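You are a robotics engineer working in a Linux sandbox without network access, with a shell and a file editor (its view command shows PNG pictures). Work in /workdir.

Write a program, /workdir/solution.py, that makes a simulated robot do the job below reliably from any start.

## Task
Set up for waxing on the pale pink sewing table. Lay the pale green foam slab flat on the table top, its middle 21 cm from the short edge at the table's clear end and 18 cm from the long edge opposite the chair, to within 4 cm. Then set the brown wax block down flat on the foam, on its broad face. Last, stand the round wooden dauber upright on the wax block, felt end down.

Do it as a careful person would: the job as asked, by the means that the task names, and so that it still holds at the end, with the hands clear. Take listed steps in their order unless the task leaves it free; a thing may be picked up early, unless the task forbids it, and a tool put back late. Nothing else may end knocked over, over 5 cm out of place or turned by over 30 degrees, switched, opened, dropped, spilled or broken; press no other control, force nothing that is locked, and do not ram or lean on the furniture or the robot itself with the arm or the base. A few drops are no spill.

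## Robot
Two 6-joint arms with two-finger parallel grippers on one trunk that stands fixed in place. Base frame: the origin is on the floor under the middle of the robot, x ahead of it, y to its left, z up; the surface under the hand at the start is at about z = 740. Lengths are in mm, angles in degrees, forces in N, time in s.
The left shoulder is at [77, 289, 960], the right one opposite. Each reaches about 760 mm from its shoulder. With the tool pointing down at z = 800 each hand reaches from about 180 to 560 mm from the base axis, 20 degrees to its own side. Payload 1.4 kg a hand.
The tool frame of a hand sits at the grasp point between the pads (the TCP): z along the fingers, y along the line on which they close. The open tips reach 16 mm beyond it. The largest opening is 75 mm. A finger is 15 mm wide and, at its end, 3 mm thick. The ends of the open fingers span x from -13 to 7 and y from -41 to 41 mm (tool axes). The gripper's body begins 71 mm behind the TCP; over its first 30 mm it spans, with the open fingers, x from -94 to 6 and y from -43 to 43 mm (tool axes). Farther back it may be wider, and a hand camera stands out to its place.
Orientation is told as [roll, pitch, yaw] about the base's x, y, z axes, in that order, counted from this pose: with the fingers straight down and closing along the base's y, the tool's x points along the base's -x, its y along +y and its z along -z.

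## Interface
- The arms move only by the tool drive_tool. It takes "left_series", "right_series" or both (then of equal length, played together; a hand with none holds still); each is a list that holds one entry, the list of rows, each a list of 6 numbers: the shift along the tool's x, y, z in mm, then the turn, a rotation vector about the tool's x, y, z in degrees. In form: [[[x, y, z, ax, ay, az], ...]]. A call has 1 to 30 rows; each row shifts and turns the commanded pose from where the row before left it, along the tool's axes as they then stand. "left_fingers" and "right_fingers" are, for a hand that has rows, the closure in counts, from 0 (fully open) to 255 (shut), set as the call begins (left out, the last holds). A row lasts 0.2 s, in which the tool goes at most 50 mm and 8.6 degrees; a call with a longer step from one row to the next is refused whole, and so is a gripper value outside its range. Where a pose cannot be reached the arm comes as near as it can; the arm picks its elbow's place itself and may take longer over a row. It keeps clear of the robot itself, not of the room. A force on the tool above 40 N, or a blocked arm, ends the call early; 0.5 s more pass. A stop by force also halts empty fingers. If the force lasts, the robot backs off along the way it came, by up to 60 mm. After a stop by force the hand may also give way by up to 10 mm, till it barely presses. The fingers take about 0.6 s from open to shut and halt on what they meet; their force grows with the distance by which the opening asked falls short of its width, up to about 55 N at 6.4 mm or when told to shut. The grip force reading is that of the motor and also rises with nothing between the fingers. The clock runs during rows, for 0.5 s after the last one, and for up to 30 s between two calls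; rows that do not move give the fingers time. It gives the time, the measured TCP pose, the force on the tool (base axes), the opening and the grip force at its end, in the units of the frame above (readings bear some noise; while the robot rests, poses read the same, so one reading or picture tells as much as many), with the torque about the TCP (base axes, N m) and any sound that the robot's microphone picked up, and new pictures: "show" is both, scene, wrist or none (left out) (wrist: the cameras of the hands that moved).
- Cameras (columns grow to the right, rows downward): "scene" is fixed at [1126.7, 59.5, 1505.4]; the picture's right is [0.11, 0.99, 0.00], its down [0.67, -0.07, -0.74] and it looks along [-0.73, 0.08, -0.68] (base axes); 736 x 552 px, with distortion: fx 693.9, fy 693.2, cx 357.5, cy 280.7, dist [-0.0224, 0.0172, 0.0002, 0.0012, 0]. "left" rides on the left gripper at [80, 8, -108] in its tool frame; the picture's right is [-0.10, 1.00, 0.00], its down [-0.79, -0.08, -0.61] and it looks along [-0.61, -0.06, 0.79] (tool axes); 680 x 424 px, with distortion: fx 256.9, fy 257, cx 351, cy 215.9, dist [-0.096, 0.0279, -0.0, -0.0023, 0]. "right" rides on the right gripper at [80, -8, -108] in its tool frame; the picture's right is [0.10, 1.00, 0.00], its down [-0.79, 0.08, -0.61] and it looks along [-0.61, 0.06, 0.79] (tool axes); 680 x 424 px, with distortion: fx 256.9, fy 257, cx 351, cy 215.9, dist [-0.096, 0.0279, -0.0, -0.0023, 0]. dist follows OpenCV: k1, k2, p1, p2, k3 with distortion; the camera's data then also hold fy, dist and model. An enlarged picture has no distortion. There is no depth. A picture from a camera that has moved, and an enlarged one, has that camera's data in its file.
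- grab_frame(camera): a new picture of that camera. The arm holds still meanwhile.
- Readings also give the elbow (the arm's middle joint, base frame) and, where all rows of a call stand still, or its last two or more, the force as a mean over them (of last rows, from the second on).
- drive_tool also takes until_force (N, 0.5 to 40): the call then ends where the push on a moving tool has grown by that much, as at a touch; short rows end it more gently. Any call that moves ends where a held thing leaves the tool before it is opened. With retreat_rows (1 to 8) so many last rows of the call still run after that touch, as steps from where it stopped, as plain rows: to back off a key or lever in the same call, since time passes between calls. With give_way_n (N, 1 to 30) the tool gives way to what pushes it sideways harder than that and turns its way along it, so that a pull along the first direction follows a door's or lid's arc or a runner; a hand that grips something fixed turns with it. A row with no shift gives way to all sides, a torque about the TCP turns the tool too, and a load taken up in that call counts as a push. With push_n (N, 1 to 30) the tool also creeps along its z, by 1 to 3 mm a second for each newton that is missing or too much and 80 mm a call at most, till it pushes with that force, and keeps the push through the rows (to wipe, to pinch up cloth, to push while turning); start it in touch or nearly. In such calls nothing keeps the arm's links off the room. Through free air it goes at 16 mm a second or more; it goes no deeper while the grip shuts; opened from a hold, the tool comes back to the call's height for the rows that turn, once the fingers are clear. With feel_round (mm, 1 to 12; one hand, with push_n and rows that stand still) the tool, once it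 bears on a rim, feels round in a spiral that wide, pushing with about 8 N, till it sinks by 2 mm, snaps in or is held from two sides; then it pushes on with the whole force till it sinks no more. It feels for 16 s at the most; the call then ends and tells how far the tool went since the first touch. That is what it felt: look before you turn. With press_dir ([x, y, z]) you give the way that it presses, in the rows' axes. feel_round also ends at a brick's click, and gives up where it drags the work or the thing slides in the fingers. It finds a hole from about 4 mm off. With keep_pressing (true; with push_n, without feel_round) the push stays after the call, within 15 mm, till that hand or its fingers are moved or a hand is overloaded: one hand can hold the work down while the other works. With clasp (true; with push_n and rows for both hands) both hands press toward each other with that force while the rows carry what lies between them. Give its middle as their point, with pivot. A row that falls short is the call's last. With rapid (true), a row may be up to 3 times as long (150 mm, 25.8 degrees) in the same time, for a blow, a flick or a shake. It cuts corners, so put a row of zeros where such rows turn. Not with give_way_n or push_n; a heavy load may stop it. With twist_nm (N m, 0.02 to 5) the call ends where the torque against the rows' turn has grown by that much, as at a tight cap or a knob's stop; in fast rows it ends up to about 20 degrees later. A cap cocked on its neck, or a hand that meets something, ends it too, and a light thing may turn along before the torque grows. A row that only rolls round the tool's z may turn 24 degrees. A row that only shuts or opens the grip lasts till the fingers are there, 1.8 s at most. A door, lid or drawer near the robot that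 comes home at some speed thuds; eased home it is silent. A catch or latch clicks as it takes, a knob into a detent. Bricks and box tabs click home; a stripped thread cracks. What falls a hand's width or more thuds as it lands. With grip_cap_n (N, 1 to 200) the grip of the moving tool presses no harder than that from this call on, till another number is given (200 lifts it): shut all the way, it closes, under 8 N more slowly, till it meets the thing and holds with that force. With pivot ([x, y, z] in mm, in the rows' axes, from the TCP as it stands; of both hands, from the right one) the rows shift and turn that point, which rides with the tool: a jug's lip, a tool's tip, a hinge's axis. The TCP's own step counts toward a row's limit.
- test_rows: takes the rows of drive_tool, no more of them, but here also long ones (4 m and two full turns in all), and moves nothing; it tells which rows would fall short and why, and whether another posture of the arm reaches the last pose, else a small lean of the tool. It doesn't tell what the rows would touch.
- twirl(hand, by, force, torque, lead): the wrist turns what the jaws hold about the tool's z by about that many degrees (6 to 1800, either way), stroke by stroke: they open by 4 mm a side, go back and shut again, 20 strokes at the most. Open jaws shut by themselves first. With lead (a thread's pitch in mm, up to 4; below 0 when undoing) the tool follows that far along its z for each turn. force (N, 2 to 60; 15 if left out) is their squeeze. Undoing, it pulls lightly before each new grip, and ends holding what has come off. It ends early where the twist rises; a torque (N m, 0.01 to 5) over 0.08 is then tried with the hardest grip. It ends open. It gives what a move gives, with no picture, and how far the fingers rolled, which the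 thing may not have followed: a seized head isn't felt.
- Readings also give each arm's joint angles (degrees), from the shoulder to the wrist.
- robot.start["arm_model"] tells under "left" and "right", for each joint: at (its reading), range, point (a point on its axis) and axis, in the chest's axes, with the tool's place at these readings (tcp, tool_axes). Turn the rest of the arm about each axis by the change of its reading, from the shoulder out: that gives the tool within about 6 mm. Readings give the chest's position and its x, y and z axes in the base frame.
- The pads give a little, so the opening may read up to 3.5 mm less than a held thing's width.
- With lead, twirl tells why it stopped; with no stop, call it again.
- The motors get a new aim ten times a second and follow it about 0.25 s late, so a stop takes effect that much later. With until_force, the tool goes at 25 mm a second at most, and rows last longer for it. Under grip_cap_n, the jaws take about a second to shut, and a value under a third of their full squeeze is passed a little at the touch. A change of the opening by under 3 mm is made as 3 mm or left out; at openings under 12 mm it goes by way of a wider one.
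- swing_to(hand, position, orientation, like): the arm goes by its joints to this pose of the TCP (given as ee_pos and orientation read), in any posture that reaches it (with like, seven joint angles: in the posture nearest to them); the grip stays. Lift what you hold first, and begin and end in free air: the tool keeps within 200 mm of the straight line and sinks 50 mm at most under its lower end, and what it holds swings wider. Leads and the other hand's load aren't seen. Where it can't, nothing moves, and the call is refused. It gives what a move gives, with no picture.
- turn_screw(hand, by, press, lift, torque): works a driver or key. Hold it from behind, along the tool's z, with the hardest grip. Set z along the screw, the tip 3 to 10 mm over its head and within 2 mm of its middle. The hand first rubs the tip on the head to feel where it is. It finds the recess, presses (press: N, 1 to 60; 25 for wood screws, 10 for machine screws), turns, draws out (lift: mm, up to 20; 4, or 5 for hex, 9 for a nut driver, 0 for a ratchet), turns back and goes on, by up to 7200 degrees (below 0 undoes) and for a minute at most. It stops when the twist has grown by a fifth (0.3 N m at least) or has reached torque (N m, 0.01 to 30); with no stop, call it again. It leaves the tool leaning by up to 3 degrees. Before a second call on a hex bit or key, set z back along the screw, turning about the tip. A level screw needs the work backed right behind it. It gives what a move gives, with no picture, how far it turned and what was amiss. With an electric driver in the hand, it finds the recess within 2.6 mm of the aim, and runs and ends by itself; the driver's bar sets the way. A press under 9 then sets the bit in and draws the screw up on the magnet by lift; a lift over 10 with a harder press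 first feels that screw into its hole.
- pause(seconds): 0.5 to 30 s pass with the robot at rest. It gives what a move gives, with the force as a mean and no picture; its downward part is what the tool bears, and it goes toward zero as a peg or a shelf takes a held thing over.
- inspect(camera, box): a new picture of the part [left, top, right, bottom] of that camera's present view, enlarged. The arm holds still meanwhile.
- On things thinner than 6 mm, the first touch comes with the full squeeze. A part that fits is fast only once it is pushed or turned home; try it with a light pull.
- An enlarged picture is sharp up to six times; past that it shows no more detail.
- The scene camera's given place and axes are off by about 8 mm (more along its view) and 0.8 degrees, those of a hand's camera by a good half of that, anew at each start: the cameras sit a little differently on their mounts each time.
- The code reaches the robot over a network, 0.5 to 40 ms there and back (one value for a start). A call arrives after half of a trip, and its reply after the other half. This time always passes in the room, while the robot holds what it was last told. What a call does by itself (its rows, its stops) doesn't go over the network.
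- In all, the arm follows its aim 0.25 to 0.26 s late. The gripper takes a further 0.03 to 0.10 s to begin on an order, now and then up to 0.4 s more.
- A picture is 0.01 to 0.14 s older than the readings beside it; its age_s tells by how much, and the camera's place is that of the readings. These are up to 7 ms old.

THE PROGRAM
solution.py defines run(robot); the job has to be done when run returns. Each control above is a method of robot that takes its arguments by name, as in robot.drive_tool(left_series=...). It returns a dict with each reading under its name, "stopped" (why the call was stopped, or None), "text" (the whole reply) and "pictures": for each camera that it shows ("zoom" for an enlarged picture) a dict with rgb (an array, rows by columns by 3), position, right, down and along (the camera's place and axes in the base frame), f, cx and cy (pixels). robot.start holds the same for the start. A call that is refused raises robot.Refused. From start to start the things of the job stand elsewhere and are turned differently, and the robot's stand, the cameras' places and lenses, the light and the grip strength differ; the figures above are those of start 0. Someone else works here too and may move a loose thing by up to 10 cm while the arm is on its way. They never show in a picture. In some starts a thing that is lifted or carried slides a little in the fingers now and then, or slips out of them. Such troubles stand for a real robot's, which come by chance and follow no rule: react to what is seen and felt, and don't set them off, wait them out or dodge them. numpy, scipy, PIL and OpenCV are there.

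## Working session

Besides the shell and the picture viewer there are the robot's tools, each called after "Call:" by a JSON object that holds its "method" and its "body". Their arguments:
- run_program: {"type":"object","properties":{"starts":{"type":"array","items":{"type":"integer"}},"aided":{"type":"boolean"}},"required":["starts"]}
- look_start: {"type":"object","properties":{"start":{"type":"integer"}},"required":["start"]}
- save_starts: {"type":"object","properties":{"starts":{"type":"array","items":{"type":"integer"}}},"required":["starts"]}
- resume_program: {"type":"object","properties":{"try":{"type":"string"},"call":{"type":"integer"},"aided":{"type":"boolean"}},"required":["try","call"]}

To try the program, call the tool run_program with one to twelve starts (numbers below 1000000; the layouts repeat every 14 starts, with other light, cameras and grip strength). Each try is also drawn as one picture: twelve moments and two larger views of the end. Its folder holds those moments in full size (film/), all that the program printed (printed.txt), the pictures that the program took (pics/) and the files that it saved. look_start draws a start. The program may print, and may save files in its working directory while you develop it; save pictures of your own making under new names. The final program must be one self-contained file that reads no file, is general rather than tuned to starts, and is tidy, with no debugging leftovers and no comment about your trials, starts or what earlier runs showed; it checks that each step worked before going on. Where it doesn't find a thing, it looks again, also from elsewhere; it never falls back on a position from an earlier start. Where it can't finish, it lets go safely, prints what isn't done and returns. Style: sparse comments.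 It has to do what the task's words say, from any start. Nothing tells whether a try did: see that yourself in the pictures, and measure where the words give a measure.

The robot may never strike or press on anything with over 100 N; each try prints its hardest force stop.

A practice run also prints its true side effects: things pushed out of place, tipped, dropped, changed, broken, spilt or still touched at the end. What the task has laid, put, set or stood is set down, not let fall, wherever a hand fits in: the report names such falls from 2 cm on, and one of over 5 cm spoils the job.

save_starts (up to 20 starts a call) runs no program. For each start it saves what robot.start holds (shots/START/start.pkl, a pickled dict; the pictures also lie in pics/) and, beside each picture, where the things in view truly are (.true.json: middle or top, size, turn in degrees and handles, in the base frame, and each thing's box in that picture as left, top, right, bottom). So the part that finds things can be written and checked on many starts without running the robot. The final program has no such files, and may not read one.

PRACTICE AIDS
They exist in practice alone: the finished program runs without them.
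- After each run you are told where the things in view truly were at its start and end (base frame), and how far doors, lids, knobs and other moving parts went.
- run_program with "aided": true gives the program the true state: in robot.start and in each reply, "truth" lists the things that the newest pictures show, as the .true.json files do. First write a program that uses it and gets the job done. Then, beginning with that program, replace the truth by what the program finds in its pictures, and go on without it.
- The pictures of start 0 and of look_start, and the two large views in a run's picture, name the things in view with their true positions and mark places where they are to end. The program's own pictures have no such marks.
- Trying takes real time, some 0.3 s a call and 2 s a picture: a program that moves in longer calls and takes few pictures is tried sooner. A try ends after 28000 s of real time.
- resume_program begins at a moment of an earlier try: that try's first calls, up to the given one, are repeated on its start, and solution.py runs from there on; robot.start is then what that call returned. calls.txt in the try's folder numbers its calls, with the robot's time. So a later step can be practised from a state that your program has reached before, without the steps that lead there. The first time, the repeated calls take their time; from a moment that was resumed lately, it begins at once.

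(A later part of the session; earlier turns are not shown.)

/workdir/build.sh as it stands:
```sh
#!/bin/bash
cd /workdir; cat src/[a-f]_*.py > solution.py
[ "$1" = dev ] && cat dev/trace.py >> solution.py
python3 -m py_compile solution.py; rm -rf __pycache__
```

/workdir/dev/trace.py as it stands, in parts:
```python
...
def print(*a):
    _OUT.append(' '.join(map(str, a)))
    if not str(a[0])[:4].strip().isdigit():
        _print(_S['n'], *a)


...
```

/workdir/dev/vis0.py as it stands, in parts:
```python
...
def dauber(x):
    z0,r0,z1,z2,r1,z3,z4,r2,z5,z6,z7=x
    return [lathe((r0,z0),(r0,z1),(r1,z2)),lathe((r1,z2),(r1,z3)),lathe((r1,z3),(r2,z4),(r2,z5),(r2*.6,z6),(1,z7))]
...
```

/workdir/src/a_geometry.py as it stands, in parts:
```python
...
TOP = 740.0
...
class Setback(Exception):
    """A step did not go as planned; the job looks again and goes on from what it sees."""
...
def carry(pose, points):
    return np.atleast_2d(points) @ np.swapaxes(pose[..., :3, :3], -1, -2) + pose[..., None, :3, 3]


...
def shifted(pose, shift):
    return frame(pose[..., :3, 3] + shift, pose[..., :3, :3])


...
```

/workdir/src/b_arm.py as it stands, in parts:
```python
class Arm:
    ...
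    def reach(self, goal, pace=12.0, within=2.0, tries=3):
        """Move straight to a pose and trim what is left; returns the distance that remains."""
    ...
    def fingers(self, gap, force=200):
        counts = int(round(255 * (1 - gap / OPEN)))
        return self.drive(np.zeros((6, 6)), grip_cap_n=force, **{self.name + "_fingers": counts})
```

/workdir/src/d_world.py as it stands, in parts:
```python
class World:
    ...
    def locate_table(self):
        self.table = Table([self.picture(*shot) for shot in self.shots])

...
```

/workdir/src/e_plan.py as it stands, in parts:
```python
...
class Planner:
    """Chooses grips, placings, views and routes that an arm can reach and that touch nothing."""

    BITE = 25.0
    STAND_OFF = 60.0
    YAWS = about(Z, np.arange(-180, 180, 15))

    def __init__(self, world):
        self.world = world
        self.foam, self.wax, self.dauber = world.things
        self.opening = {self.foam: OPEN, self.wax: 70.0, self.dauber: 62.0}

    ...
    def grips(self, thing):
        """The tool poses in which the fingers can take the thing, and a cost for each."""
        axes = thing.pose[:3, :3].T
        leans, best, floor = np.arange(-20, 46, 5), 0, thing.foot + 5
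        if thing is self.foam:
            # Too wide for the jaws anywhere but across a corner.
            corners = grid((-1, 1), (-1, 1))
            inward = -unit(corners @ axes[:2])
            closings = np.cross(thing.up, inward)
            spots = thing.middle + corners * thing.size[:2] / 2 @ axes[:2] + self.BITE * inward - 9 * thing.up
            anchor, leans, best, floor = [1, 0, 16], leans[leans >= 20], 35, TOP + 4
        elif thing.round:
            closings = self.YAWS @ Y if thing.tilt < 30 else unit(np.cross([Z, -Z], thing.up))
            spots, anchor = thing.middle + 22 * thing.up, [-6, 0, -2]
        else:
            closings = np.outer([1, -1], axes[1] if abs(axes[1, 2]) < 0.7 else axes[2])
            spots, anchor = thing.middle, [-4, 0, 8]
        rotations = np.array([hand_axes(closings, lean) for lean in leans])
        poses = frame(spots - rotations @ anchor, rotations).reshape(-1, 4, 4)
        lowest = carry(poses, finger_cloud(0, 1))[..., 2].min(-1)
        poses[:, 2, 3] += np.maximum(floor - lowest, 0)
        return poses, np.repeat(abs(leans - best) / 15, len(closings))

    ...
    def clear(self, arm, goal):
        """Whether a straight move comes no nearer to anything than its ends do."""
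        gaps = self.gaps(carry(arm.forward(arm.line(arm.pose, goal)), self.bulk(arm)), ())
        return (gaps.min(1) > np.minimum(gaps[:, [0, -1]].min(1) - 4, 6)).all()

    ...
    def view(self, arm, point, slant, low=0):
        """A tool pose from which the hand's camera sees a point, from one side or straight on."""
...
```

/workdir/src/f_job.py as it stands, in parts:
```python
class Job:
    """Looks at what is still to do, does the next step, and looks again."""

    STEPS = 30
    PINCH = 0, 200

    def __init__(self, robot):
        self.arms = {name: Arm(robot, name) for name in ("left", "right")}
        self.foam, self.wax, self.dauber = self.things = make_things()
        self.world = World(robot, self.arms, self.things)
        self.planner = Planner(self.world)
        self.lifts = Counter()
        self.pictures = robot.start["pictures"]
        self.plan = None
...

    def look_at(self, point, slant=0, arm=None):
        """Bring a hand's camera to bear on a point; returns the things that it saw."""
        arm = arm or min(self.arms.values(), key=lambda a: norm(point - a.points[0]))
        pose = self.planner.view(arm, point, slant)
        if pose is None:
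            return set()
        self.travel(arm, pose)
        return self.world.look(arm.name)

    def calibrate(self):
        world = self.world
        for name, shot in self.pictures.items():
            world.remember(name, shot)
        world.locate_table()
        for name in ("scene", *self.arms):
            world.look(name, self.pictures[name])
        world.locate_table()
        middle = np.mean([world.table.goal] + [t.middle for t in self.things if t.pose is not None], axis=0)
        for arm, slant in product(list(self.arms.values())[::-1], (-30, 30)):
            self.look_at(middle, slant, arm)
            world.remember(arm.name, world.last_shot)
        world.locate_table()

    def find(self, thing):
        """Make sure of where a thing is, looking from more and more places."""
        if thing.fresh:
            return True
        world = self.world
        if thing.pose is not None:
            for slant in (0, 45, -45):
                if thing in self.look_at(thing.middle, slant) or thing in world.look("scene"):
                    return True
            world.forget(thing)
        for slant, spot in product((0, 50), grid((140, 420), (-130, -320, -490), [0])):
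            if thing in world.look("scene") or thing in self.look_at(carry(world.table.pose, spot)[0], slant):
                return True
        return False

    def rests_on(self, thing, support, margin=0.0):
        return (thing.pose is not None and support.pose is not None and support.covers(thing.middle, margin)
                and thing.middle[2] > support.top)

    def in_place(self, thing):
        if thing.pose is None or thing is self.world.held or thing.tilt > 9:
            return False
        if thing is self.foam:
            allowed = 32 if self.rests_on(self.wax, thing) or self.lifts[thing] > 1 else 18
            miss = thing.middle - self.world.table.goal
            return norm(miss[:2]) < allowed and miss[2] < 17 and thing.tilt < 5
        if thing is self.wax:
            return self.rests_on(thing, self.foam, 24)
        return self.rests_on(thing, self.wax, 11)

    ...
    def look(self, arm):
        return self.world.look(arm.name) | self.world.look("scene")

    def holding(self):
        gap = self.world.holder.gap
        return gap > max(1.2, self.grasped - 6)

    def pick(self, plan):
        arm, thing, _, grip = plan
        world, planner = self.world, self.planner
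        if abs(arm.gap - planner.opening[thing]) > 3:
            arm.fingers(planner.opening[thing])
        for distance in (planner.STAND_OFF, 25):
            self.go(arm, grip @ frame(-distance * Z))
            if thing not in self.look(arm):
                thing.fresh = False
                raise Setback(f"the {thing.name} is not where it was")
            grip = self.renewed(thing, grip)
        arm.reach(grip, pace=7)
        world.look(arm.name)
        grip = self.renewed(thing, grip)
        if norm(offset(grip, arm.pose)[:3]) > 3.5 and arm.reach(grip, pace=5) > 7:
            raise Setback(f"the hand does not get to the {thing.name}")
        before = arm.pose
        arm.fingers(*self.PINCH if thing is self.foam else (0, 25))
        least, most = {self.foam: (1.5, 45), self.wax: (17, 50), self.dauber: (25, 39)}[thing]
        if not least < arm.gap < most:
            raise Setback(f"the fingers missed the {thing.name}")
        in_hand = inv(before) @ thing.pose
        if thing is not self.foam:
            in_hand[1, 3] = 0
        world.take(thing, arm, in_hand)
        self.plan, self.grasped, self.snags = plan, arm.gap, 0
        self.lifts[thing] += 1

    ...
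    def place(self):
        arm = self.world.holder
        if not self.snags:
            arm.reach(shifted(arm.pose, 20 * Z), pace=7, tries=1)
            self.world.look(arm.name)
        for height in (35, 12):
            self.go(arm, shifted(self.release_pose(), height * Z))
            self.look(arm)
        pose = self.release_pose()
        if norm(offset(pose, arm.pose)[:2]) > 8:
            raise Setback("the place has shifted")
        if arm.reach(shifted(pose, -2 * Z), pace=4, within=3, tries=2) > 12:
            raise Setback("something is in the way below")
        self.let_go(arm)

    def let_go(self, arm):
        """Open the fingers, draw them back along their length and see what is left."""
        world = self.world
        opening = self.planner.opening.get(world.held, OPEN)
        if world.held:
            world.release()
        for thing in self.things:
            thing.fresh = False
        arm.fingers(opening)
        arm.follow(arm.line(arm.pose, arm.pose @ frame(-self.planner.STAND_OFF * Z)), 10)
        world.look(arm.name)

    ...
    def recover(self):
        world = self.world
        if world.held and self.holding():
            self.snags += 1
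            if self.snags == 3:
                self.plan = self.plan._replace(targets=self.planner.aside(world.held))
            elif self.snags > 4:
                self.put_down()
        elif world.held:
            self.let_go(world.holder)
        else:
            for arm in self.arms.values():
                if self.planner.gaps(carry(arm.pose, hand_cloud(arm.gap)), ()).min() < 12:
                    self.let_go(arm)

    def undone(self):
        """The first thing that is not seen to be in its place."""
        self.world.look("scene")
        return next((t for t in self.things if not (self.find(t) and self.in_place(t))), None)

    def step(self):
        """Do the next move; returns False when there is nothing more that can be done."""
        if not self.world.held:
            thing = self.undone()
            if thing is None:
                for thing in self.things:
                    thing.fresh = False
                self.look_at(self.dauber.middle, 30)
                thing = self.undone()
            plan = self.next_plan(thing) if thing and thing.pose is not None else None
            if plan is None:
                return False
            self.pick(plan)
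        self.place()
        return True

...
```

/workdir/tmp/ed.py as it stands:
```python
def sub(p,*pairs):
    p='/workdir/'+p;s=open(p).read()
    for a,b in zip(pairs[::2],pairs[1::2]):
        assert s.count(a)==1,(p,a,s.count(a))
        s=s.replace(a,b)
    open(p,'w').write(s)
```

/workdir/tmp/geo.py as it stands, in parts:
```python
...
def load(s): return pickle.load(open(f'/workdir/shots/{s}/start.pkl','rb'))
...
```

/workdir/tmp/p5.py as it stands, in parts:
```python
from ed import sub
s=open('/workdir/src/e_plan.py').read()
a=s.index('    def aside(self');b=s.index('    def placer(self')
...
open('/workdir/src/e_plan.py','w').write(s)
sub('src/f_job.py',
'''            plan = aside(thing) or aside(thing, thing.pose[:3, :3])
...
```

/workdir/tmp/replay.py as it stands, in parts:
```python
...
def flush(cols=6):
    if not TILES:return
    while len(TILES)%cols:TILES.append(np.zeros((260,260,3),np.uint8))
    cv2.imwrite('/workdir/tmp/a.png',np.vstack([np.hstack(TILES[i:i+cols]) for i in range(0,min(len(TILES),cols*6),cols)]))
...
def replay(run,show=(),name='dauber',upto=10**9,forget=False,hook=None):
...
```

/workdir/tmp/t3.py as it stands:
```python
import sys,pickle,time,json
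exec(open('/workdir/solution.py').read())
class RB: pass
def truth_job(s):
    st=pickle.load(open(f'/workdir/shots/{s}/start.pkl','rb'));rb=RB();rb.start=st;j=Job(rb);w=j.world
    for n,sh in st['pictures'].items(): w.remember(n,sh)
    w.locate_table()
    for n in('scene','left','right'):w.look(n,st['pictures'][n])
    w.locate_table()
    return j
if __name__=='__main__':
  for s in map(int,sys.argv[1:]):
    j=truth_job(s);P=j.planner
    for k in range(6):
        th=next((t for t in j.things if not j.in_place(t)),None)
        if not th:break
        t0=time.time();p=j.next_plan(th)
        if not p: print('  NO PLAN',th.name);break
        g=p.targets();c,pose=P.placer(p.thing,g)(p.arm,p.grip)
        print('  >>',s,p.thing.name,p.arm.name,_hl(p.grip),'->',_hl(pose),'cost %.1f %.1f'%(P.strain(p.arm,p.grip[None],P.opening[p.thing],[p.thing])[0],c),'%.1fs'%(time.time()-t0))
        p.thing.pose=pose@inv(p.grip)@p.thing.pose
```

```bash
cd /workdir/tmp; cat > p6.py <<'EOF'
from ed import sub
sub('src/e_plan.py','BITE = 25.0','BITE = 21.0',
'''            spots = thing.middle + corners * thing.size[:2] / 2 @ axes[:2] + self.BITE * inward - 9 * thing.up
            anchor, leans, best, floor = [1, 0, 16], leans[leans >= 20], 35, TOP + 4
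''','''            spots = carry(thing.pose, np.c_[corners, -np.ones(4)] * thing.size / 2) + self.BITE * inward
            anchor, leans, best, floor = [1, 0, 16], leans[leans >= 20], 40, TOP + 3
''')
sub('src/f_job.py','''    PINCH = 0, 200
''','',
'''        return gap > max(1.2, self.grasped - 6)
''','''        return arm.gap > self.grasped - 6 and arm.squeeze > 6
''','''        gap = self.world.holder.gap
''','''        arm = self.world.holder
''',
'''        before = arm.pose
        arm.fingers(*self.PINCH if thing is self.foam else (0, 25))
        least, most = {self.foam: (1.5, 45), self.wax: (17, 50), self.dauber: (25, 39)}[thing]
        if not least < arm.gap < most:
            raise Setback(f"the fingers missed the {thing.name}")
        in_hand = inv(before) @ thing.pose
        if thing is not self.foam:
            in_hand[1, 3] = 0
''','''        in_hand = inv(arm.pose) @ thing.pose
        if thing is self.foam:
            # The foam squeezes out under the fingers unless their tips are right on the table.
            arm.reach(shifted(grip, -6 * Z), pace=4, tries=1)
            arm.fingers(4)
        else:
            arm.fingers(0, 25)
            in_hand[1, 3] = 0
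        least, most = {self.foam: (3, 25), self.wax: (17, 50), self.dauber: (25, 39)}[thing]
        if not (least < arm.gap < most and arm.squeeze > 9):
            raise Setback(f"the fingers missed the {thing.name}")
''',
'''            if self.snags == 3:
''','''            if self.snags == 3 and world.held is not self.foam:
''',
'''            allowed = 32 if self.rests_on(self.wax, thing) or self.lifts[thing] > 1 else 18
''','''            allowed = 32 if self.rests_on(self.wax, thing) or self.lifts[thing] > 1 else 22
''',
'''    def look_at(self, point, slant=0, arm=None):''','''    def look_at(self, point, slant=0, low=0, arm=None):''',
'''self.planner.view(arm, point, slant)''','''self.planner.view(arm, point, slant, low)''',
'''self.look_at(middle, slant, arm)''','''self.look_at(middle, slant, arm=arm)''',
'''            for slant in (0, 45, -45):
                if thing in self.look_at(thing.middle, slant) or thing in world.look("scene"):
                    return True
''','''            for slant, low in ((0, 20), (45, 30), (-45, 0), (0, 40)):
                if thing in self.look_at(thing.middle, slant, low):
                    return True
                world.look("scene")
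''',
'''        """The first thing that is not seen to be in its place."""
        self.world.look("scene")
''','''        """The first thing that is not seen to be in its place."""
''',
'''            thing = self.undone()
            if thing is None:
                for thing in self.things:
                    thing.fresh = False
                self.look_at(self.dauber.middle, 30)
                thing = self.undone()
''','''            self.world.look("scene")
            if self.lifts[self.foam] and not self.lifts[self.wax]:
                self.world.locate_table()
            thing = self.undone()
            if thing is None:
                # A last look at it all from the side, with the hands clear.
                self.doubt()
                self.look_at(self.dauber.middle, 30, 30)
                thing = self.undone()
''',
'''        for thing in self.things:
            thing.fresh = False
        arm.fingers(opening)''','''        self.doubt()
        arm.fingers(opening)''',
'''    def find(self, thing):''','''    def doubt(self):
        for thing in self.things:
            thing.fresh = False

    def find(self, thing):''')
EOF
python3 p6.py; cd ..; ./build.sh dev; cd tmp; time python3 t3.py 0 1 2 3 4 5 6 7 8 9 10 11 12 13 | grep ">>\|NO PLAN"
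```

```text
0   >> 0 foam slab left [635.  60. 759.] h-45 l40 -> [353. 131. 759.] h-30 l40 cost 0.0 3.9 0.0s
0   >> 0 wax block left [307. -41. 761.] h36 l0 -> [413.  40. 783.] h36 l0 cost 0.0 1.4 0.1s
0   >> 0 dauber right [ 540. -163.  792.] h45 l10 -> [413.  39. 836.] h45 l10 cost 0.0 2.5 0.1s
0   >> 1 foam slab left [632. 130. 759.] h-44 l40 -> [378. 217. 759.] h-44 l40 cost 0.0 2.7 0.0s
0   >> 1 wax block right [488. -96. 762.] h37 l20 -> [412. 111. 784.] h37 l20 cost 0.0 2.2 0.0s
0   >> 1 dauber right [ 555. -212.  791.] h45 l25 -> [414. 112. 835.] h45 l25 cost 0.0 3.6 0.1s
0   >> 2 foam slab left [637.  56. 759.] h-45 l40 -> [379. 144. 759.] h-45 l40 cost 0.0 2.7 0.0s
0   >> 2 wax block right [ 463. -200.  761.] h90 l5 -> [417.  37. 783.] h90 l5 cost 0.0 2.6 0.1s
0   >> 2 dauber right [ 594. -271.  791.] h45 l20 -> [413.  38. 835.] h45 l20 cost 0.0 3.6 0.1s
0   >> 3 foam slab left [637.  58. 759.] h-46 l40 -> [385. 147. 759.] h-46 l40 cost 0.0 2.7 0.0s
0   >> 3 wax block right [ 452. -205.  762.] h69 l10 -> [419.  40. 784.] h69 l10 cost 0.0 2.5 0.1s
0   >> 3 dauber right [ 571. -269.  791.] h60 l15 -> [419.  40. 836.] h60 l15 cost 0.0 3.5 0.1s
0   >> 4 foam slab left [602. 169. 759.] h-44 l40 -> [425. 252. 759.] h-89 l40 cost 0.0 3.1 0.0s
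0   >> 4 wax block left [415.   1. 761.] h-98 l-0 -> [381. 156. 783.] h-98 l-0 cost 0.0 1.6 0.1s
0   >> 4 dauber right [547. -92. 791.] h75 l25 -> [380. 148. 835.] h75 l25 cost 0.0 3.0 0.1s
0   >> 5 wax block left [493.  82. 761.] h-7 l5 -> [518. 253. 761.] h-7 l5 cost 0.0 1.7 0.4s
0   >> 5 foam slab left [638. 130. 760.] h-44 l35 -> [353. 201. 760.] h-29 l35 cost 2.4 3.3 0.0s
0   >> 5 wax block left [518. 253. 761.] h-7 l0 -> [412. 114. 783.] h-7 l-0 cost 0.2 1.8 0.0s
0   >> 5 dauber right [ 592. -155.  791.] h15 l25 -> [412. 112. 835.] h15 l25 cost 0.0 3.3 0.1s
0   >> 6 foam slab left [638. 132. 759.] h-45 l40 -> [380. 217. 759.] h-45 l40 cost 0.0 2.7 0.0s
0   >> 6 wax block left [ 472. -106.  762.] h-46 l25 -> [412. 120. 784.] h-46 l25 cost 0.1 2.4 0.1s
0   >> 6 dauber right [ 633. -157.  790.] h30 l30 -> [413. 113. 834.] h30 l30 cost 0.0 3.5 0.1s
0   >> 7 foam slab left [609. 101. 759.] h-45 l40 -> [350. 185. 759.] h-45 l40 cost 0.0 2.7 0.0s
0   >> 7 wax block right [ 411. -158.  761.] h-58 l-0 -> [386.  86. 783.] h-58 l-0 cost 0.0 2.8 0.1s
0   >> 7 dauber right [ 596. -164.  791.] h15 l20 -> [384.  82. 835.] h15 l20 cost 0.1 3.3 0.1s
0   >> 8 foam slab left [606. 164. 759.] h-45 l40 -> [379. 257. 759.] h-60 l40 cost 0.0 2.8 0.0s
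0   >> 8 wax block left [463. -28. 762.] h-47 l15 -> [385. 153. 784.] h-47 l15 cost 0.0 2.0 0.1s
0   >> 8 dauber right [ 585. -176.  791.] h60 l25 -> [387. 144. 835.] h60 l25 cost 0.0 3.8 0.1s
0   >> 9 foam slab left [603.  96. 759.] h-45 l40 -> [347. 182. 759.] h-45 l40 cost 0.0 2.8 0.0s
0   >> 9 wax block right [ 431. -142.  762.] h-7 l10 -> [380.  81. 784.] h-7 l10 cost 0.0 2.3 0.1s
0   >> 9 dauber right [ 564. -201.  791.] h15 l15 -> [380.  79. 836.] h15 l15 cost 0.0 3.4 0.1s
0   >> 10 foam slab left [634. 134. 760.] h-44 l35 -> [487. 199. 759.] h-104 l35 cost 0.0 4.4 0.0s
0   >> 10 wax block left [417. -25. 761.] h-79 l5 -> [419. 119. 783.] h-79 l5 cost 0.0 1.5 0.1s
0   >> 10 dauber right [ 531. -189.  795.] h-90 l-15 -> [418. 121. 839.] h-75 l-15 cost 0.0 8.8 0.0s
0   >> 11 foam slab left [601.  93. 759.] h-45 l40 -> [347. 181. 759.] h-45 l40 cost 0.0 2.7 0.0s
0   >> 11 wax block right [480. -88. 762.] h59 l10 -> [382.  74. 784.] h59 l10 cost 0.0 1.9 0.0s
0   >> 11 dauber right [ 517. -247.  792.] h45 l10 -> [381.  75. 836.] h45 l10 cost 0.0 3.8 0.1s
0   >> 12 foam slab left [599.  96. 759.] h-45 l40 -> [395. 188. 759.] h-75 l40 cost 0.0 3.0 0.0s
0   >> 12 wax block right [446. -67. 762.] h57 l10 -> [374.  76. 784.] h57 l10 cost 0.0 1.6 0.1s
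0   >> 12 dauber right [ 425. -164.  794.] h-60 l-10 -> [374.  86. 838.] h-60 l-10 cost 0.0 3.1 0.2s
0   >> 13 foam slab left [635. 126. 759.] h-45 l40 -> [382. 214. 759.] h-45 l40 cost 0.0 2.7 0.0s
0   >> 13 wax block right [ 441. -139.  762.] h60 l20 -> [418. 107. 784.] h60 l20 cost 0.0 2.5 0.0s
0   >> 13 dauber right [ 587. -200.  791.] h60 l25 -> [419. 108. 835.] h60 l25 cost 0.0 3.5 0.1s
real	1m45.079s
user	1m45.372s
sys	0m3.928s
```

Call:
{"method": "run_program", "body": {"starts": [42,43,44,46,47,48,49,50,51,52,54,55], "aided": true}}

```text
start 42: the program ran to its end; ended at 146 s after 93 calls; force stops 0; side effects: none; picture: runs/016_start42/film.png
truly, at the start (base frame, mm): foam block middle [673.0, -43.0, 751.0]; second sewing table top top [523.0, 226.0, 740.0], turned -135.0 degrees; leather wax block middle [313.0, -39.0, 751.0], turned -144.0 degrees; felt dauber middle [545.0, -159.0, 773.0], turned 63.0 degrees
truly, at the end (base frame, mm): foam block middle [419.0, 39.0, 751.0]; second sewing table top top [523.0, 226.0, 740.0], turned -135.0 degrees; leather wax block middle [420.0, 40.0, 772.0], turned -145.0 degrees; felt dauber middle [419.0, 39.0, 816.0], turned 61.0 degrees
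93 Done.

start 43: the program ran to its end; ended at 93 s after 52 calls; force stops 0; side effects: none; picture: runs/016_start43/film.png
truly, at the start (base frame, mm): foam block middle [673.0, 28.0, 751.0]; second sewing table top top [523.0, 297.0, 740.0], turned -135.0 degrees; leather wax block middle [495.0, -92.0, 751.0], turned 37.0 degrees; felt dauber middle [559.0, -209.0, 773.0], turned -84.0 degrees
truly, at the end (base frame, mm): foam block middle [413.0, 112.0, 751.0]; second sewing table top top [523.0, 297.0, 740.0], turned -135.0 degrees; leather wax block middle [471.0, -19.0, 751.0], turned 40.0 degrees; felt dauber middle [559.0, -209.0, 773.0], turned -84.0 degrees
48    STOP stopped in row 10 (right hand): the held thing left the tool; the commanded pose is now the measured one
48 Setback: stopped in row 10 (right hand): the held thing left the tool; the commanded pose is now the measured one
52 Not in place: wax block, dauber

start 44: the program ran to its end; ended at 146 s after 92 calls; force stops 0; side effects: none; picture: runs/016_start44/film.png
truly, at the start (base frame, mm): foam block middle [673.0, -43.0, 751.0]; second sewing table top top [523.0, 226.0, 740.0], turned -135.0 degrees; leather wax block middle [463.0, -194.0, 751.0], turned 91.0 degrees; felt dauber middle [598.0, -264.0, 773.0], turned -159.0 degrees
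truly, at the end (base frame, mm): foam block middle [418.0, 39.0, 751.0]; second sewing table top top [523.0, 226.0, 740.0], turned -135.0 degrees; leather wax block middle [417.0, 37.0, 772.0], turned 91.0 degrees; felt dauber middle [418.0, 38.0, 816.0], turned -157.0 degrees
63 Setback: the dauber has been moved
92 Done.

start 46: the program ran to its end; ended at 141 s after 89 calls; force stops 0; side effects: none; picture: runs/016_start46/film.png
truly, at the start (base frame, mm): foam block middle [638.0, 63.0, 751.0]; second sewing table top top [488.0, 332.0, 740.0], turned -135.0 degrees; leather wax block middle [414.0, -6.0, 751.0], turned -98.0 degrees; felt dauber middle [545.0, -90.0, 773.0], turned 149.0 degrees
truly, at the end (base frame, mm): foam block middle [384.0, 147.0, 751.0]; second sewing table top top [488.0, 332.0, 740.0], turned -135.0 degrees; leather wax block middle [384.0, 148.0, 772.0], turned -98.0 degrees; felt dauber middle [384.0, 149.0, 816.0], turned 148.0 degrees
89 Done.

start 47: the program ran to its end; ended at 177 s after 118 calls; force stops 0; side effects: none; picture: runs/016_start47/film.png
truly, at the start (base frame, mm): foam block middle [673.0, 28.0, 751.0]; second sewing table top top [523.0, 297.0, 740.0], turned -135.0 degrees; leather wax block middle [496.0, 81.0, 751.0], turned -7.0 degrees; felt dauber middle [590.0, -155.0, 773.0], turned -83.0 degrees
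truly, at the end (base frame, mm): foam block middle [422.0, 108.0, 751.0]; second sewing table top top [523.0, 297.0, 740.0], turned -135.0 degrees; leather wax block middle [423.0, 106.0, 772.0], turned -6.0 degrees; felt dauber middle [424.0, 108.0, 816.0], turned -83.0 degrees
118 Done.

start 48: the program ran to its end; ended at 215 s after 140 calls; force stops 0; side effects: none; picture: runs/016_start48/film.png
truly, at the start (base frame, mm): foam block middle [673.0, 28.0, 751.0]; second sewing table top top [523.0, 297.0, 740.0], turned -135.0 degrees; leather wax block middle [479.0, -114.0, 751.0], turned 134.0 degrees; felt dauber middle [637.0, -156.0, 773.0], turned 75.0 degrees
truly, at the end (base frame, mm): foam block middle [413.0, 111.0, 751.0]; second sewing table top top [523.0, 297.0, 740.0], turned -135.0 degrees; leather wax block middle [411.0, 108.0, 772.0], turned 133.0 degrees; felt dauber middle [411.0, 110.0, 816.0], turned 73.0 degrees
59    STOP stopped in row 1 (right hand): the held thing left the tool; the commanded pose is now the measured one
59 Setback: stopped in row 1 (right hand): the held thing left the tool; the commanded pose is now the measured one
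140 Done.

start 49: the program ran to its end; ended at 156 s after 99 calls; force stops 0; side effects: none; picture: runs/016_start49/film.png
truly, at the start (base frame, mm): foam block middle [638.0, -8.0, 751.0]; second sewing table top top [488.0, 262.0, 740.0], turned -135.0 degrees; leather wax block middle [404.0, -165.0, 751.0], turned -58.0 degrees; felt dauber middle [591.0, -168.0, 773.0], turned 54.0 degrees
truly, at the end (base frame, mm): foam block middle [377.0, 74.0, 751.0]; second sewing table top top [488.0, 262.0, 740.0], turned -135.0 degrees; leather wax block middle [377.0, 71.0, 772.0], turned -59.0 degrees; felt dauber middle [374.0, 70.0, 816.0], turned 55.0 degrees
43 Setback: the wax block has been moved
99 Done.

start 50: the program ran to its end; ended at 147 s after 94 calls; force stops 0; side effects: none; picture: runs/016_start50/film.png
truly, at the start (base frame, mm): foam block middle [638.0, 63.0, 751.0]; second sewing table top top [488.0, 332.0, 740.0], turned -135.0 degrees; leather wax block middle [462.0, -32.0, 751.0], turned 133.0 degrees; felt dauber middle [583.0, -171.0, 773.0], turned 148.0 degrees
truly, at the end (base frame, mm): foam block middle [377.0, 147.0, 751.0]; second sewing table top top [488.0, 332.0, 740.0], turned -135.0 degrees; leather wax block middle [377.0, 147.0, 772.0], turned 133.0 degrees; felt dauber middle [378.0, 150.0, 816.0], turned 147.0 degrees
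94 Done.

start 51: the program ran to its end; ended at 158 s after 101 calls; force stops 0; side effects: none; picture: runs/016_start51/film.png
truly, at the start (base frame, mm): foam block middle [638.0, -8.0, 751.0]; second sewing table top top [488.0, 262.0, 740.0], turned -135.0 degrees; leather wax block middle [431.0, -145.0, 751.0], turned -7.0 degrees; felt dauber middle [564.0, -201.0, 773.0], turned 107.0 degrees
truly, at the end (base frame, mm): foam block middle [383.0, 76.0, 751.0]; second sewing table top top [488.0, 262.0, 740.0], turned -135.0 degrees; leather wax block middle [387.0, 77.0, 772.0], turned -7.0 degrees; felt dauber middle [390.0, 82.0, 816.0], turned 109.0 degrees
45 Setback: the wax block has been moved
101 Done.

start 52: the program ran to its end; ended at 196 s after 122 calls; force stops 0; side effects: none; picture: runs/016_start52/film.png
truly, at the start (base frame, mm): foam block middle [673.0, 28.0, 751.0]; second sewing table top top [523.0, 297.0, 740.0], turned -135.0 degrees; leather wax block middle [414.0, -31.0, 751.0], turned 100.0 degrees; felt dauber middle [525.0, -200.0, 773.0], turned -77.0 degrees
truly, at the end (base frame, mm): foam block middle [413.0, 106.0, 751.0]; second sewing table top top [523.0, 297.0, 740.0], turned -135.0 degrees; leather wax block middle [410.0, 104.0, 772.0], turned 100.0 degrees; felt dauber middle [413.0, 105.0, 816.0], turned -31.0 degrees
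22    STOP stopped in row 6 (left hand): the held thing left the tool; the commanded pose is now the measured one
22 Setback: stopped in row 6 (left hand): the held thing left the tool; the commanded pose is now the measured one
122 Done.

start 54: the program ran to its end; ended at 147 s after 90 calls; force stops 0; side effects: none; picture: runs/016_start54/film.png
truly, at the start (base frame, mm): foam block middle [638.0, -8.0, 751.0]; second sewing table top top [488.0, 262.0, 740.0], turned -135.0 degrees; leather wax block middle [452.0, -64.0, 751.0], turned -123.0 degrees; felt dauber middle [430.0, -171.0, 773.0], turned 12.0 degrees
truly, at the end (base frame, mm): foam block middle [387.0, 76.0, 751.0]; second sewing table top top [488.0, 262.0, 740.0], turned -135.0 degrees; leather wax block middle [385.0, 76.0, 772.0], turned -123.0 degrees; felt dauber middle [384.0, 76.0, 816.0], turned 13.0 degrees
90 Done.

start 55: the program ran to its end; ended at 538 s after 304 calls; force stops 0; side effects: none; picture: runs/016_start55/film.png
truly, at the start (base frame, mm): foam block middle [673.0, 28.0, 751.0]; second sewing table top top [523.0, 297.0, 740.0], turned -135.0 degrees; leather wax block middle [443.0, -132.0, 751.0], turned 60.0 degrees; felt dauber middle [589.0, -194.0, 773.0], turned 122.0 degrees
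truly, at the end (base frame, mm): foam block middle [422.0, 113.0, 751.0]; second sewing table top top [523.0, 297.0, 740.0], turned -135.0 degrees; leather wax block middle [443.0, -132.0, 751.0], turned 60.0 degrees; felt dauber middle [589.0, -194.0, 773.0], turned 122.0 degrees
44 Setback: the wax block is not where it was
53 Setback: the wax block is not where it was
63 Setback: the wax block is not where it was
72 Setback: the wax block is not where it was
81 Setback: the wax block is not where it was
87 Setback: the wax block is not where it was
93 Setback: the wax block is not where it was
102 Setback: the wax block is not where it was
108 Setback: the wax block is not where it was
114 Setback: the wax block is not where it was
124 Setback: the wax block is not where it was
130 Setback: the wax block is not where it was
142 Setback: the wax block is not where it was
148 Setback: the wax block is not where it was
154 Setback: the wax block is not where it was
160 Setback: the wax block is not where it was
166 Setback: the wax block is not where it was
172 Setback: the wax block is not where it was
184 Setback: the wax block is not where it was
196 Setback: the wax block is not where it was
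208 Setback: the wax block is not where it was
220 Setback: the wax block is not where it was
232 Setback: the wax block is not where it was
244 Setback: the wax block is not where it was
256 Setback: the wax block is not where it was
268 Setback: the wax block is not where it was
280 Setback: the wax block is not where it was
292 Setback: the wax block is not where it was
304 Setback: the wax block is not where it was
304 Not in place: wax block, dauber
```

```bash
cd /workdir; sed -n '/^ 4[0-9] /,$p' runs/016_start43/trace.txt | cut -c1-170; echo; sed -n '1,/^ 64 /p' runs/016_start55/trace.txt | grep "look\|PICK\|Setb\|FORG" | cut -c1-150; sed -n '/^ 18 /,/^ 34 /p' runs/016_start52/trace.txt | cut -c1-170
```

```text
 40  76.8 reach right [ 484. -103.  786.] h37 l20 miss [ 0.7 -0.1  0.4  0.  -0.2 -0. ] F [-3.8, -2.3, 0.4]
 41  76.8 look r F [ 1 -3  0]/ t0 | W [ 0 -2  0]/0 t0 | D [ 0 -2  0]/0 t0
 42  76.8 look s F [ 1 -3  0]/ t0 | W [ 0 -2  0]/0 t0 | D [ 0 -2  0]/0 t0
 43  79.2 reach right [490. -98. 762.] h37 l20 miss [-0.3  0.1 -0.2 -0.  -0.1  0.2] F [-3.6, -2.7, 0.7]
 44  79.2 look r F [ 1 -3  0]/ t0 | W [ 0 -2  0]/0 t0 | D [ 0 -2  0]/0 t0
 45  82.5 fingers right (0, 25) 44.6 22.7
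 46  84.3 reach right [493. -96. 782.] h37 l21 miss [-5.9 -3.1 -6.  -0.7  1.5 -0. ] F [0.1, 0.0, -2.4]
 47  84.3 look r F [ 1 -2  0]/ t0 | W*[ 0 -2  1]/2 t1 | D [ 0 -2  0]/0 t0 | ih [ 1.5 -0.3 10.6] [ 36.   1. -93.]
 47  84.3 release [412. 108. 783.] h37 l21
   STOP stopped in row 10 (right hand): the held thing left the tool; the commanded pose is now the measured one
Setback: stopped in row 10 (right hand): the held thing left the tool; the commanded pose is now the measured one
 49  90.0 fingers right (70.0,) 69.5 0.2
 51  92.5 look r F [ 1 -2  0]/ t0 | W [ 0 -2  0]/0 t0 | d [-1 -2  0]/0 t0
 52  92.5 look s F [ 1 -2  0]/ t0 | W [ 0 -2  0]/0 t0 | D [-1 -2  0]/0 t0
Not in place: wax block, dauber

  0   0.0 look s F [8 2 0]/ t0 | W [5 6 0]/0 t0 | D [4 5 0]/0 t0
  0   0.0 look l F [ 4 -7  0]/ t0 | W [-2 -3  0]/0 t0 | d [-2 -6  0]/0 t0
  0   0.0 look r f [ 5 -5  0]/ t0 | W [ 2 -3  0]/0 t0 | D [ 1 -4  0]/0 t0
  3  13.2 look r F [8 0 0]/ t0 | W [5 1 0]/0 t0 | D [5 0 0]/0 t0
  5  17.1 look r F [8 0 0]/ t0 | W [5 1 0]/0 t0 | D [5 0 0]/0 t0
  8  25.1 look l F [7 0 0]/ t0 | W [5 1 0]/0 t0 | D [4 1 0]/0 t0
 10  28.9 look l F [6 0 0]/ t0 | W [5 1 0]/0 t0 | D [4 1 0]/0 t0
 11  28.9 look s F [6 0 0]/ t0 | W [5 1 0]/0 t0 | D [4 1 0]/0 t0
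 11  28.9 PICK left foam slab [642. 130. 759.] h-45 l40
 13  35.5 look l F [4 2 0]/ t0 | W [3 1 0]/0 t0 | D [3 2 0]/0 t0
 14  35.5 look s f [4 2 0]/ t0 | w [3 1 0]/0 t0 | d [3 2 0]/0 t0
 17  39.5 look l F [4 2 0]/ t0 | W [3 1 0]/0 t0 | D [3 2 0]/0 t0
 18  39.5 look s f [4 2 0]/ t0 | w [3 1 0]/0 t0 | D [3 2 0]/0 t0
 21  42.9 look l F [4 2 0]/ t0 | w [3 1 0]/0 t0 | D [3 2 0]/0 t0
 25  52.6 look l f*[5 0 8]/ t1 | w [3 1 0]/0 t0 | D [3 2 0]/0 t0 | ih [-71.9 -46.6  68.2] [-45. -46. -77.] | [751, 760, 757, 755]
 27  57.0 look l f*[ 3 -3 16]/ t0 | W [3 1 0]/0 t0 | d [3 2 0]/0 t0 | ih [-71.9 -46.6  68.2] [-45. -46. -77.] | [759, 773, 778, 759]
 28  57.0 look s f*[ 3 -3 16]/ t0 | W [3 1 0]/0 t0 | D [3 2 0]/0 t0 | ih [-71.9 -46.6  68.2] [-45. -46. -77.] | [759, 773, 778, 759]
 32  61.2 look l f*[ 4 -3  6]/ t0 | w [3 1 0]/0 t0 | d [3 2 0]/0 t0 | ih [-71.9 -46.6  68.2] [-45. -46. -77.] | [751, 759, 754, 754]
 33  61.2 look s f*[ 4 -3  6]/ t0 | W [3 1 0]/0 t0 | D [3 2 0]/0 t0 | ih [-71.9 -46.6  68.2] [-45. -46. -77.] | [751, 759, 754, 754]
 38  69.2 look l F [3 1 0]/ t0 | w [3 1 0]/0 t0 | D [3 2 0]/0 t0
 39  69.2 look s f [3 1 0]/ t0 | W [3 1 0]/0 t0 | D [3 2 0]/0 t0
 39  69.2 PICK right wax block [ 443. -136.  762.] h60 l20
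 43  81.8 look r f [3 1 0]/ t0 | w [3 2 0]/0 t0 | D [3 2 0]/0 t0
 44  81.8 look s f [3 1 0]/ t0 | w [3 2 0]/0 t0 | D [3 2 0]/0 t0
Setback: the wax block is not where it was
 45  81.8 look s f [3 1 0]/ t0 | w [3 2 0]/0 t0 | D [3 2 0]/0 t0
 47  89.0 look r F [4 3 0]/ t0 | W [4 2 0]/0 t0 | D [5 3 0]/0 t0
 47  89.0 PICK right wax block [ 444. -136.  762.] h60 l20
 49  91.7 look r f [4 3 0]/ t0 | W [4 2 0]/0 t0 | D [5 3 0]/0 t0
 50  91.7 look s f [4 3 0]/ t0 | w [4 2 0]/0 t0 | D [5 3 0]/0 t0
 52  94.7 look r f [4 3 0]/ t0 | w [4 2 0]/0 t0 | D [5 3 0]/0 t0
 53  94.7 look s f [4 3 0]/ t0 | w [4 2 0]/0 t0 | D [5 3 0]/0 t0
Setback: the wax block is not where it was
 54  94.7 look s f [4 3 0]/ t0 | w [4 2 0]/0 t0 | D [5 3 0]/0 t0
 56 101.6 look r F [5 3 0]/ t0 | W [5 2 0]/0 t0 | D [5 3 0]/0 t0
 56 101.6 PICK right wax block [ 445. -136.  762.] h61 l20
 58 104.4 look r f [5 3 0]/ t0 | W [5 2 0]/0 t0 | D [5 3 0]/0 t0
 59 104.4 look s f [5 3 0]/ t0 | w [5 2 0]/0 t0 | D [5 3 0]/0 t0
 62 108.6 look r f [5 3 0]/ t0 | w [5 2 0]/0 t0 | D [5 3 0]/0 t0
 63 108.6 look s f [5 3 0]/ t0 | w [5 2 0]/0 t0 | D [5 3 0]/0 t0
Setback: the wax block is not where it was
 64 108.6 look s f [5 3 0]/ t0 | w [5 2 0]/0 t0 | D [5 3 0]/0 t0
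 18  38.9 reach left [634. 138. 760.] h-44 l35 miss [-1.4 -0.7 -0.9  0.   0.2  0.1] F [-6.3, 1.6, 0.7]
 19  38.9 look l f [ 0 10  0]/ t0 | w [3 7 0]/0 t0 | D [5 8 0]/0 t0
 20  40.4 reach left [634. 138. 754.] h-44 l35 miss [ 2.8 -0.7  2.6  0.1 -0.3  0.2] F [-4.7, 1.5, 1.9]
 21  43.4 fingers left (4,) 9.2 34.9
   STOP stopped in row 6 (left hand): the held thing left the tool; the commanded pose is now the measured one
Setback: stopped in row 6 (left hand): the held thing left the tool; the commanded pose is now the measured one
 23  48.8 fingers left (75.0,) 75.1 0.1
 25  51.3 look l f [-37 -20   1]/ t1 | w [3 7 0]/0 t0 | D [5 9 0]/0 t0
 26  51.3 look s F [-2 11  0]/ t0 | W [3 7 0]/0 t0 | D [5 9 0]/0 t0
 26  51.3 table [412.6 118.9 740. ] 284 [419. 115. 740.]
 26  51.3 PICK left foam slab [660. 164. 760.] h-36 l35
 28  58.9 reach left [633. 184. 809.] h-36 l35 miss [-2.6  1.4 -1.2 -0.   0.7  0.2] F [-2.7, -0.3, 1.5]
 29  58.9 look l f [-2 11  0]/ t0 | w [2 7 0]/0 t0 | D [5 9 0]/0 t0
 30  58.9 look s F [-2 11  0]/ t0 | W [2 7 0]/0 t0 | D [5 9 0]/0 t0
 31  61.2 reach left [648. 172. 780.] h-36 l35 miss [ 1.3 -0.4  1.1 -0.4 -0.7 -0.2] F [-7.7, 1.9, 1.0]
 32  61.2 look l f [-3 11  0]/ t0 | w [2 7 0]/0 t0 | D [4 9 0]/0 t0
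 33  61.2 look s F [-3 11  0]/ t0 | W [2 7 0]/0 t0 | D [4 9 0]/0 t0
 34  63.5 reach left [660. 164. 760.] h-36 l35 miss [ 0.4 -0.4 -0.1  0.3  0.3  0. ] F [-8.1, 2.2, 1.4]
```

```bash
cd /workdir/tmp; cat > t6.py <<'EOF'
from replay import *
# t6.py THING run:calls ...
name={'f':'foam slab','w':'wax block','d':'dauber'}[sys.argv[1]]
for a in sys.argv[2:]:
    if len(a)==1: name={'f':'foam slab','w':'wax block','d':'dauber'}[a];continue
    run,ns=a.split(':');ns=[int(x) for x in ns.split(',')];replay(run,ns,name=name,upto=max(ns))
flush()
EOF
python3 t6.py w 016_start55:43,49,52 f 016_start55:39,43 016_start52:19,25,29
```

```text
(no output)
```

View /workdir/tmp/a.png

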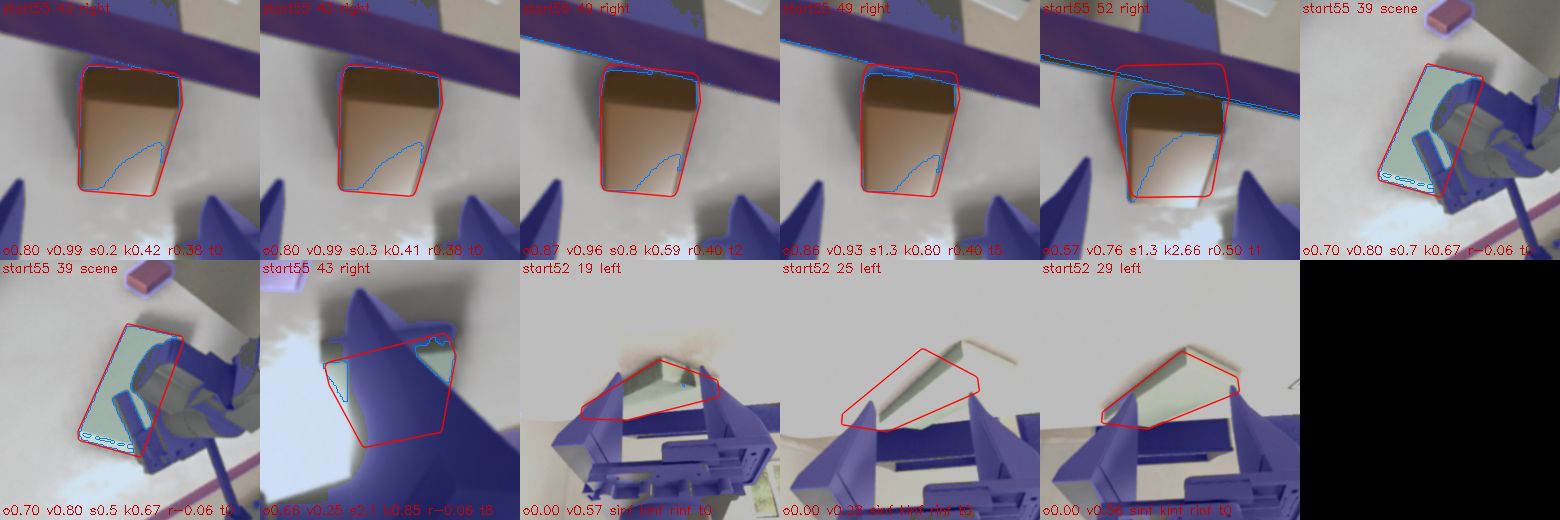

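```bash
cd /workdir/tmp; python3 - <<'EOF'
import pickle,cv2,numpy as np
T=[]
for run,n in(('016_start52',10),('016_start52',13),('016_start52',19),('016_start52',29),('016_start55',43),('016_start55',52)):
    L=pickle.load(open(f'/workdir/runs/{run}/log.pkl','rb'))
    while L[n][0]!='grab_frame':n+=1
    for c,p in L[n][2]['pictures'].items():
        im=np.ascontiguousarray(p['rgb'][:424,80:600,::-1]);cv2.putText(im,f'{run} {n} {c}',(3,14),0,.5,(0,0,255),1);T.append(im)
        if n in(29,52):
            b=cv2.blur(p['rgb'],(5,5))
            for v in range(110,290,20):print(n,v,' '.join('%3d,%3d,%3d '%tuple(b[v,u]) for u in range(280,440,22)))
cv2.imwrite('a.png',np.vstack([np.hstack(T[:3]),np.hstack(T[3:])]))
EOF
```

```text
29 110 255,255,255  254,254,254  254,255,255  254,254,254  254,254,254  255,254,254  255,254,255  255,255,255 
29 130 254,255,255  255,255,255  255,254,254  204,194,184  233,219,203  255,255,254  254,254,254  255,255,255 
29 150 254,254,255  245,231,221  143,144,133  170,177,159  254,255,237  219,223,199  246,235,218  254,254,254 
29 170 234,222,213  132,137,124  206,214,197  253,255,241  250,254,239  253,254,247  247,253,227  255,255,255 
29 190 119,117,109  247,255,237  245,254,235  248,255,238  247,255,237  245,254,236  109,103, 98  255,254,255 
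29 210 125,120,113  241,253,232  228,241,219  222,235,214  255,255,253  254,254,254  106,103, 96  133,125,118 
29 230 108,103, 97  215,228,208   45, 42, 44   48, 46, 47   53, 50, 52   57, 55, 57  140,134,125  100, 93, 88 
29 250  91, 86, 81   49, 47, 49   50, 48, 50   54, 51, 54   58, 55, 58   61, 58, 60  223,218,206   81, 77, 73 
29 270  92, 86, 81   89, 87, 88   81, 80, 81   73, 72, 74   46, 46, 49  164,160,156  246,236,224   78, 74, 70 
52 110  91, 57, 31   79, 50, 28   80, 51, 30   84, 51, 28   76, 50, 31   82, 52, 30   81, 51, 29  169,144,120 
52 130 213,193,175  153,138,124  104, 93, 85   77, 67, 58   86, 58, 38   80, 50, 29   73, 47, 29   84, 52, 28 
52 150 209,189,170  161,144,129   91, 60, 36   88, 56, 29   86, 56, 30   86, 55, 30  189,170,152  189,169,151 
52 170 212,191,173  193,174,157  115, 78, 48  172,135,104  191,157,129  200,167,141  196,176,158  212,191,172 
52 190 198,181,164  200,180,162  123, 86, 58  189,155,127  223,192,166  199,167,139  211,189,170  213,192,172 
52 210  59, 53, 46  220,198,179  134, 96, 68  215,182,155  252,235,214  219,197,176  176,161,145  184,166,149 
52 230  93, 84, 74  224,203,183  220,198,178  226,205,184  227,206,184  242,226,207  112,101, 89   57, 52, 46 
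52 250  99, 89, 80  226,205,184  228,207,186  249,233,214  254,248,239  255,251,248  105, 97, 86   73, 67, 60 
52 270 106, 97, 86  231,212,191  234,215,194  251,240,226  255,251,248  255,251,248  159,154,137   83, 77, 69 
```

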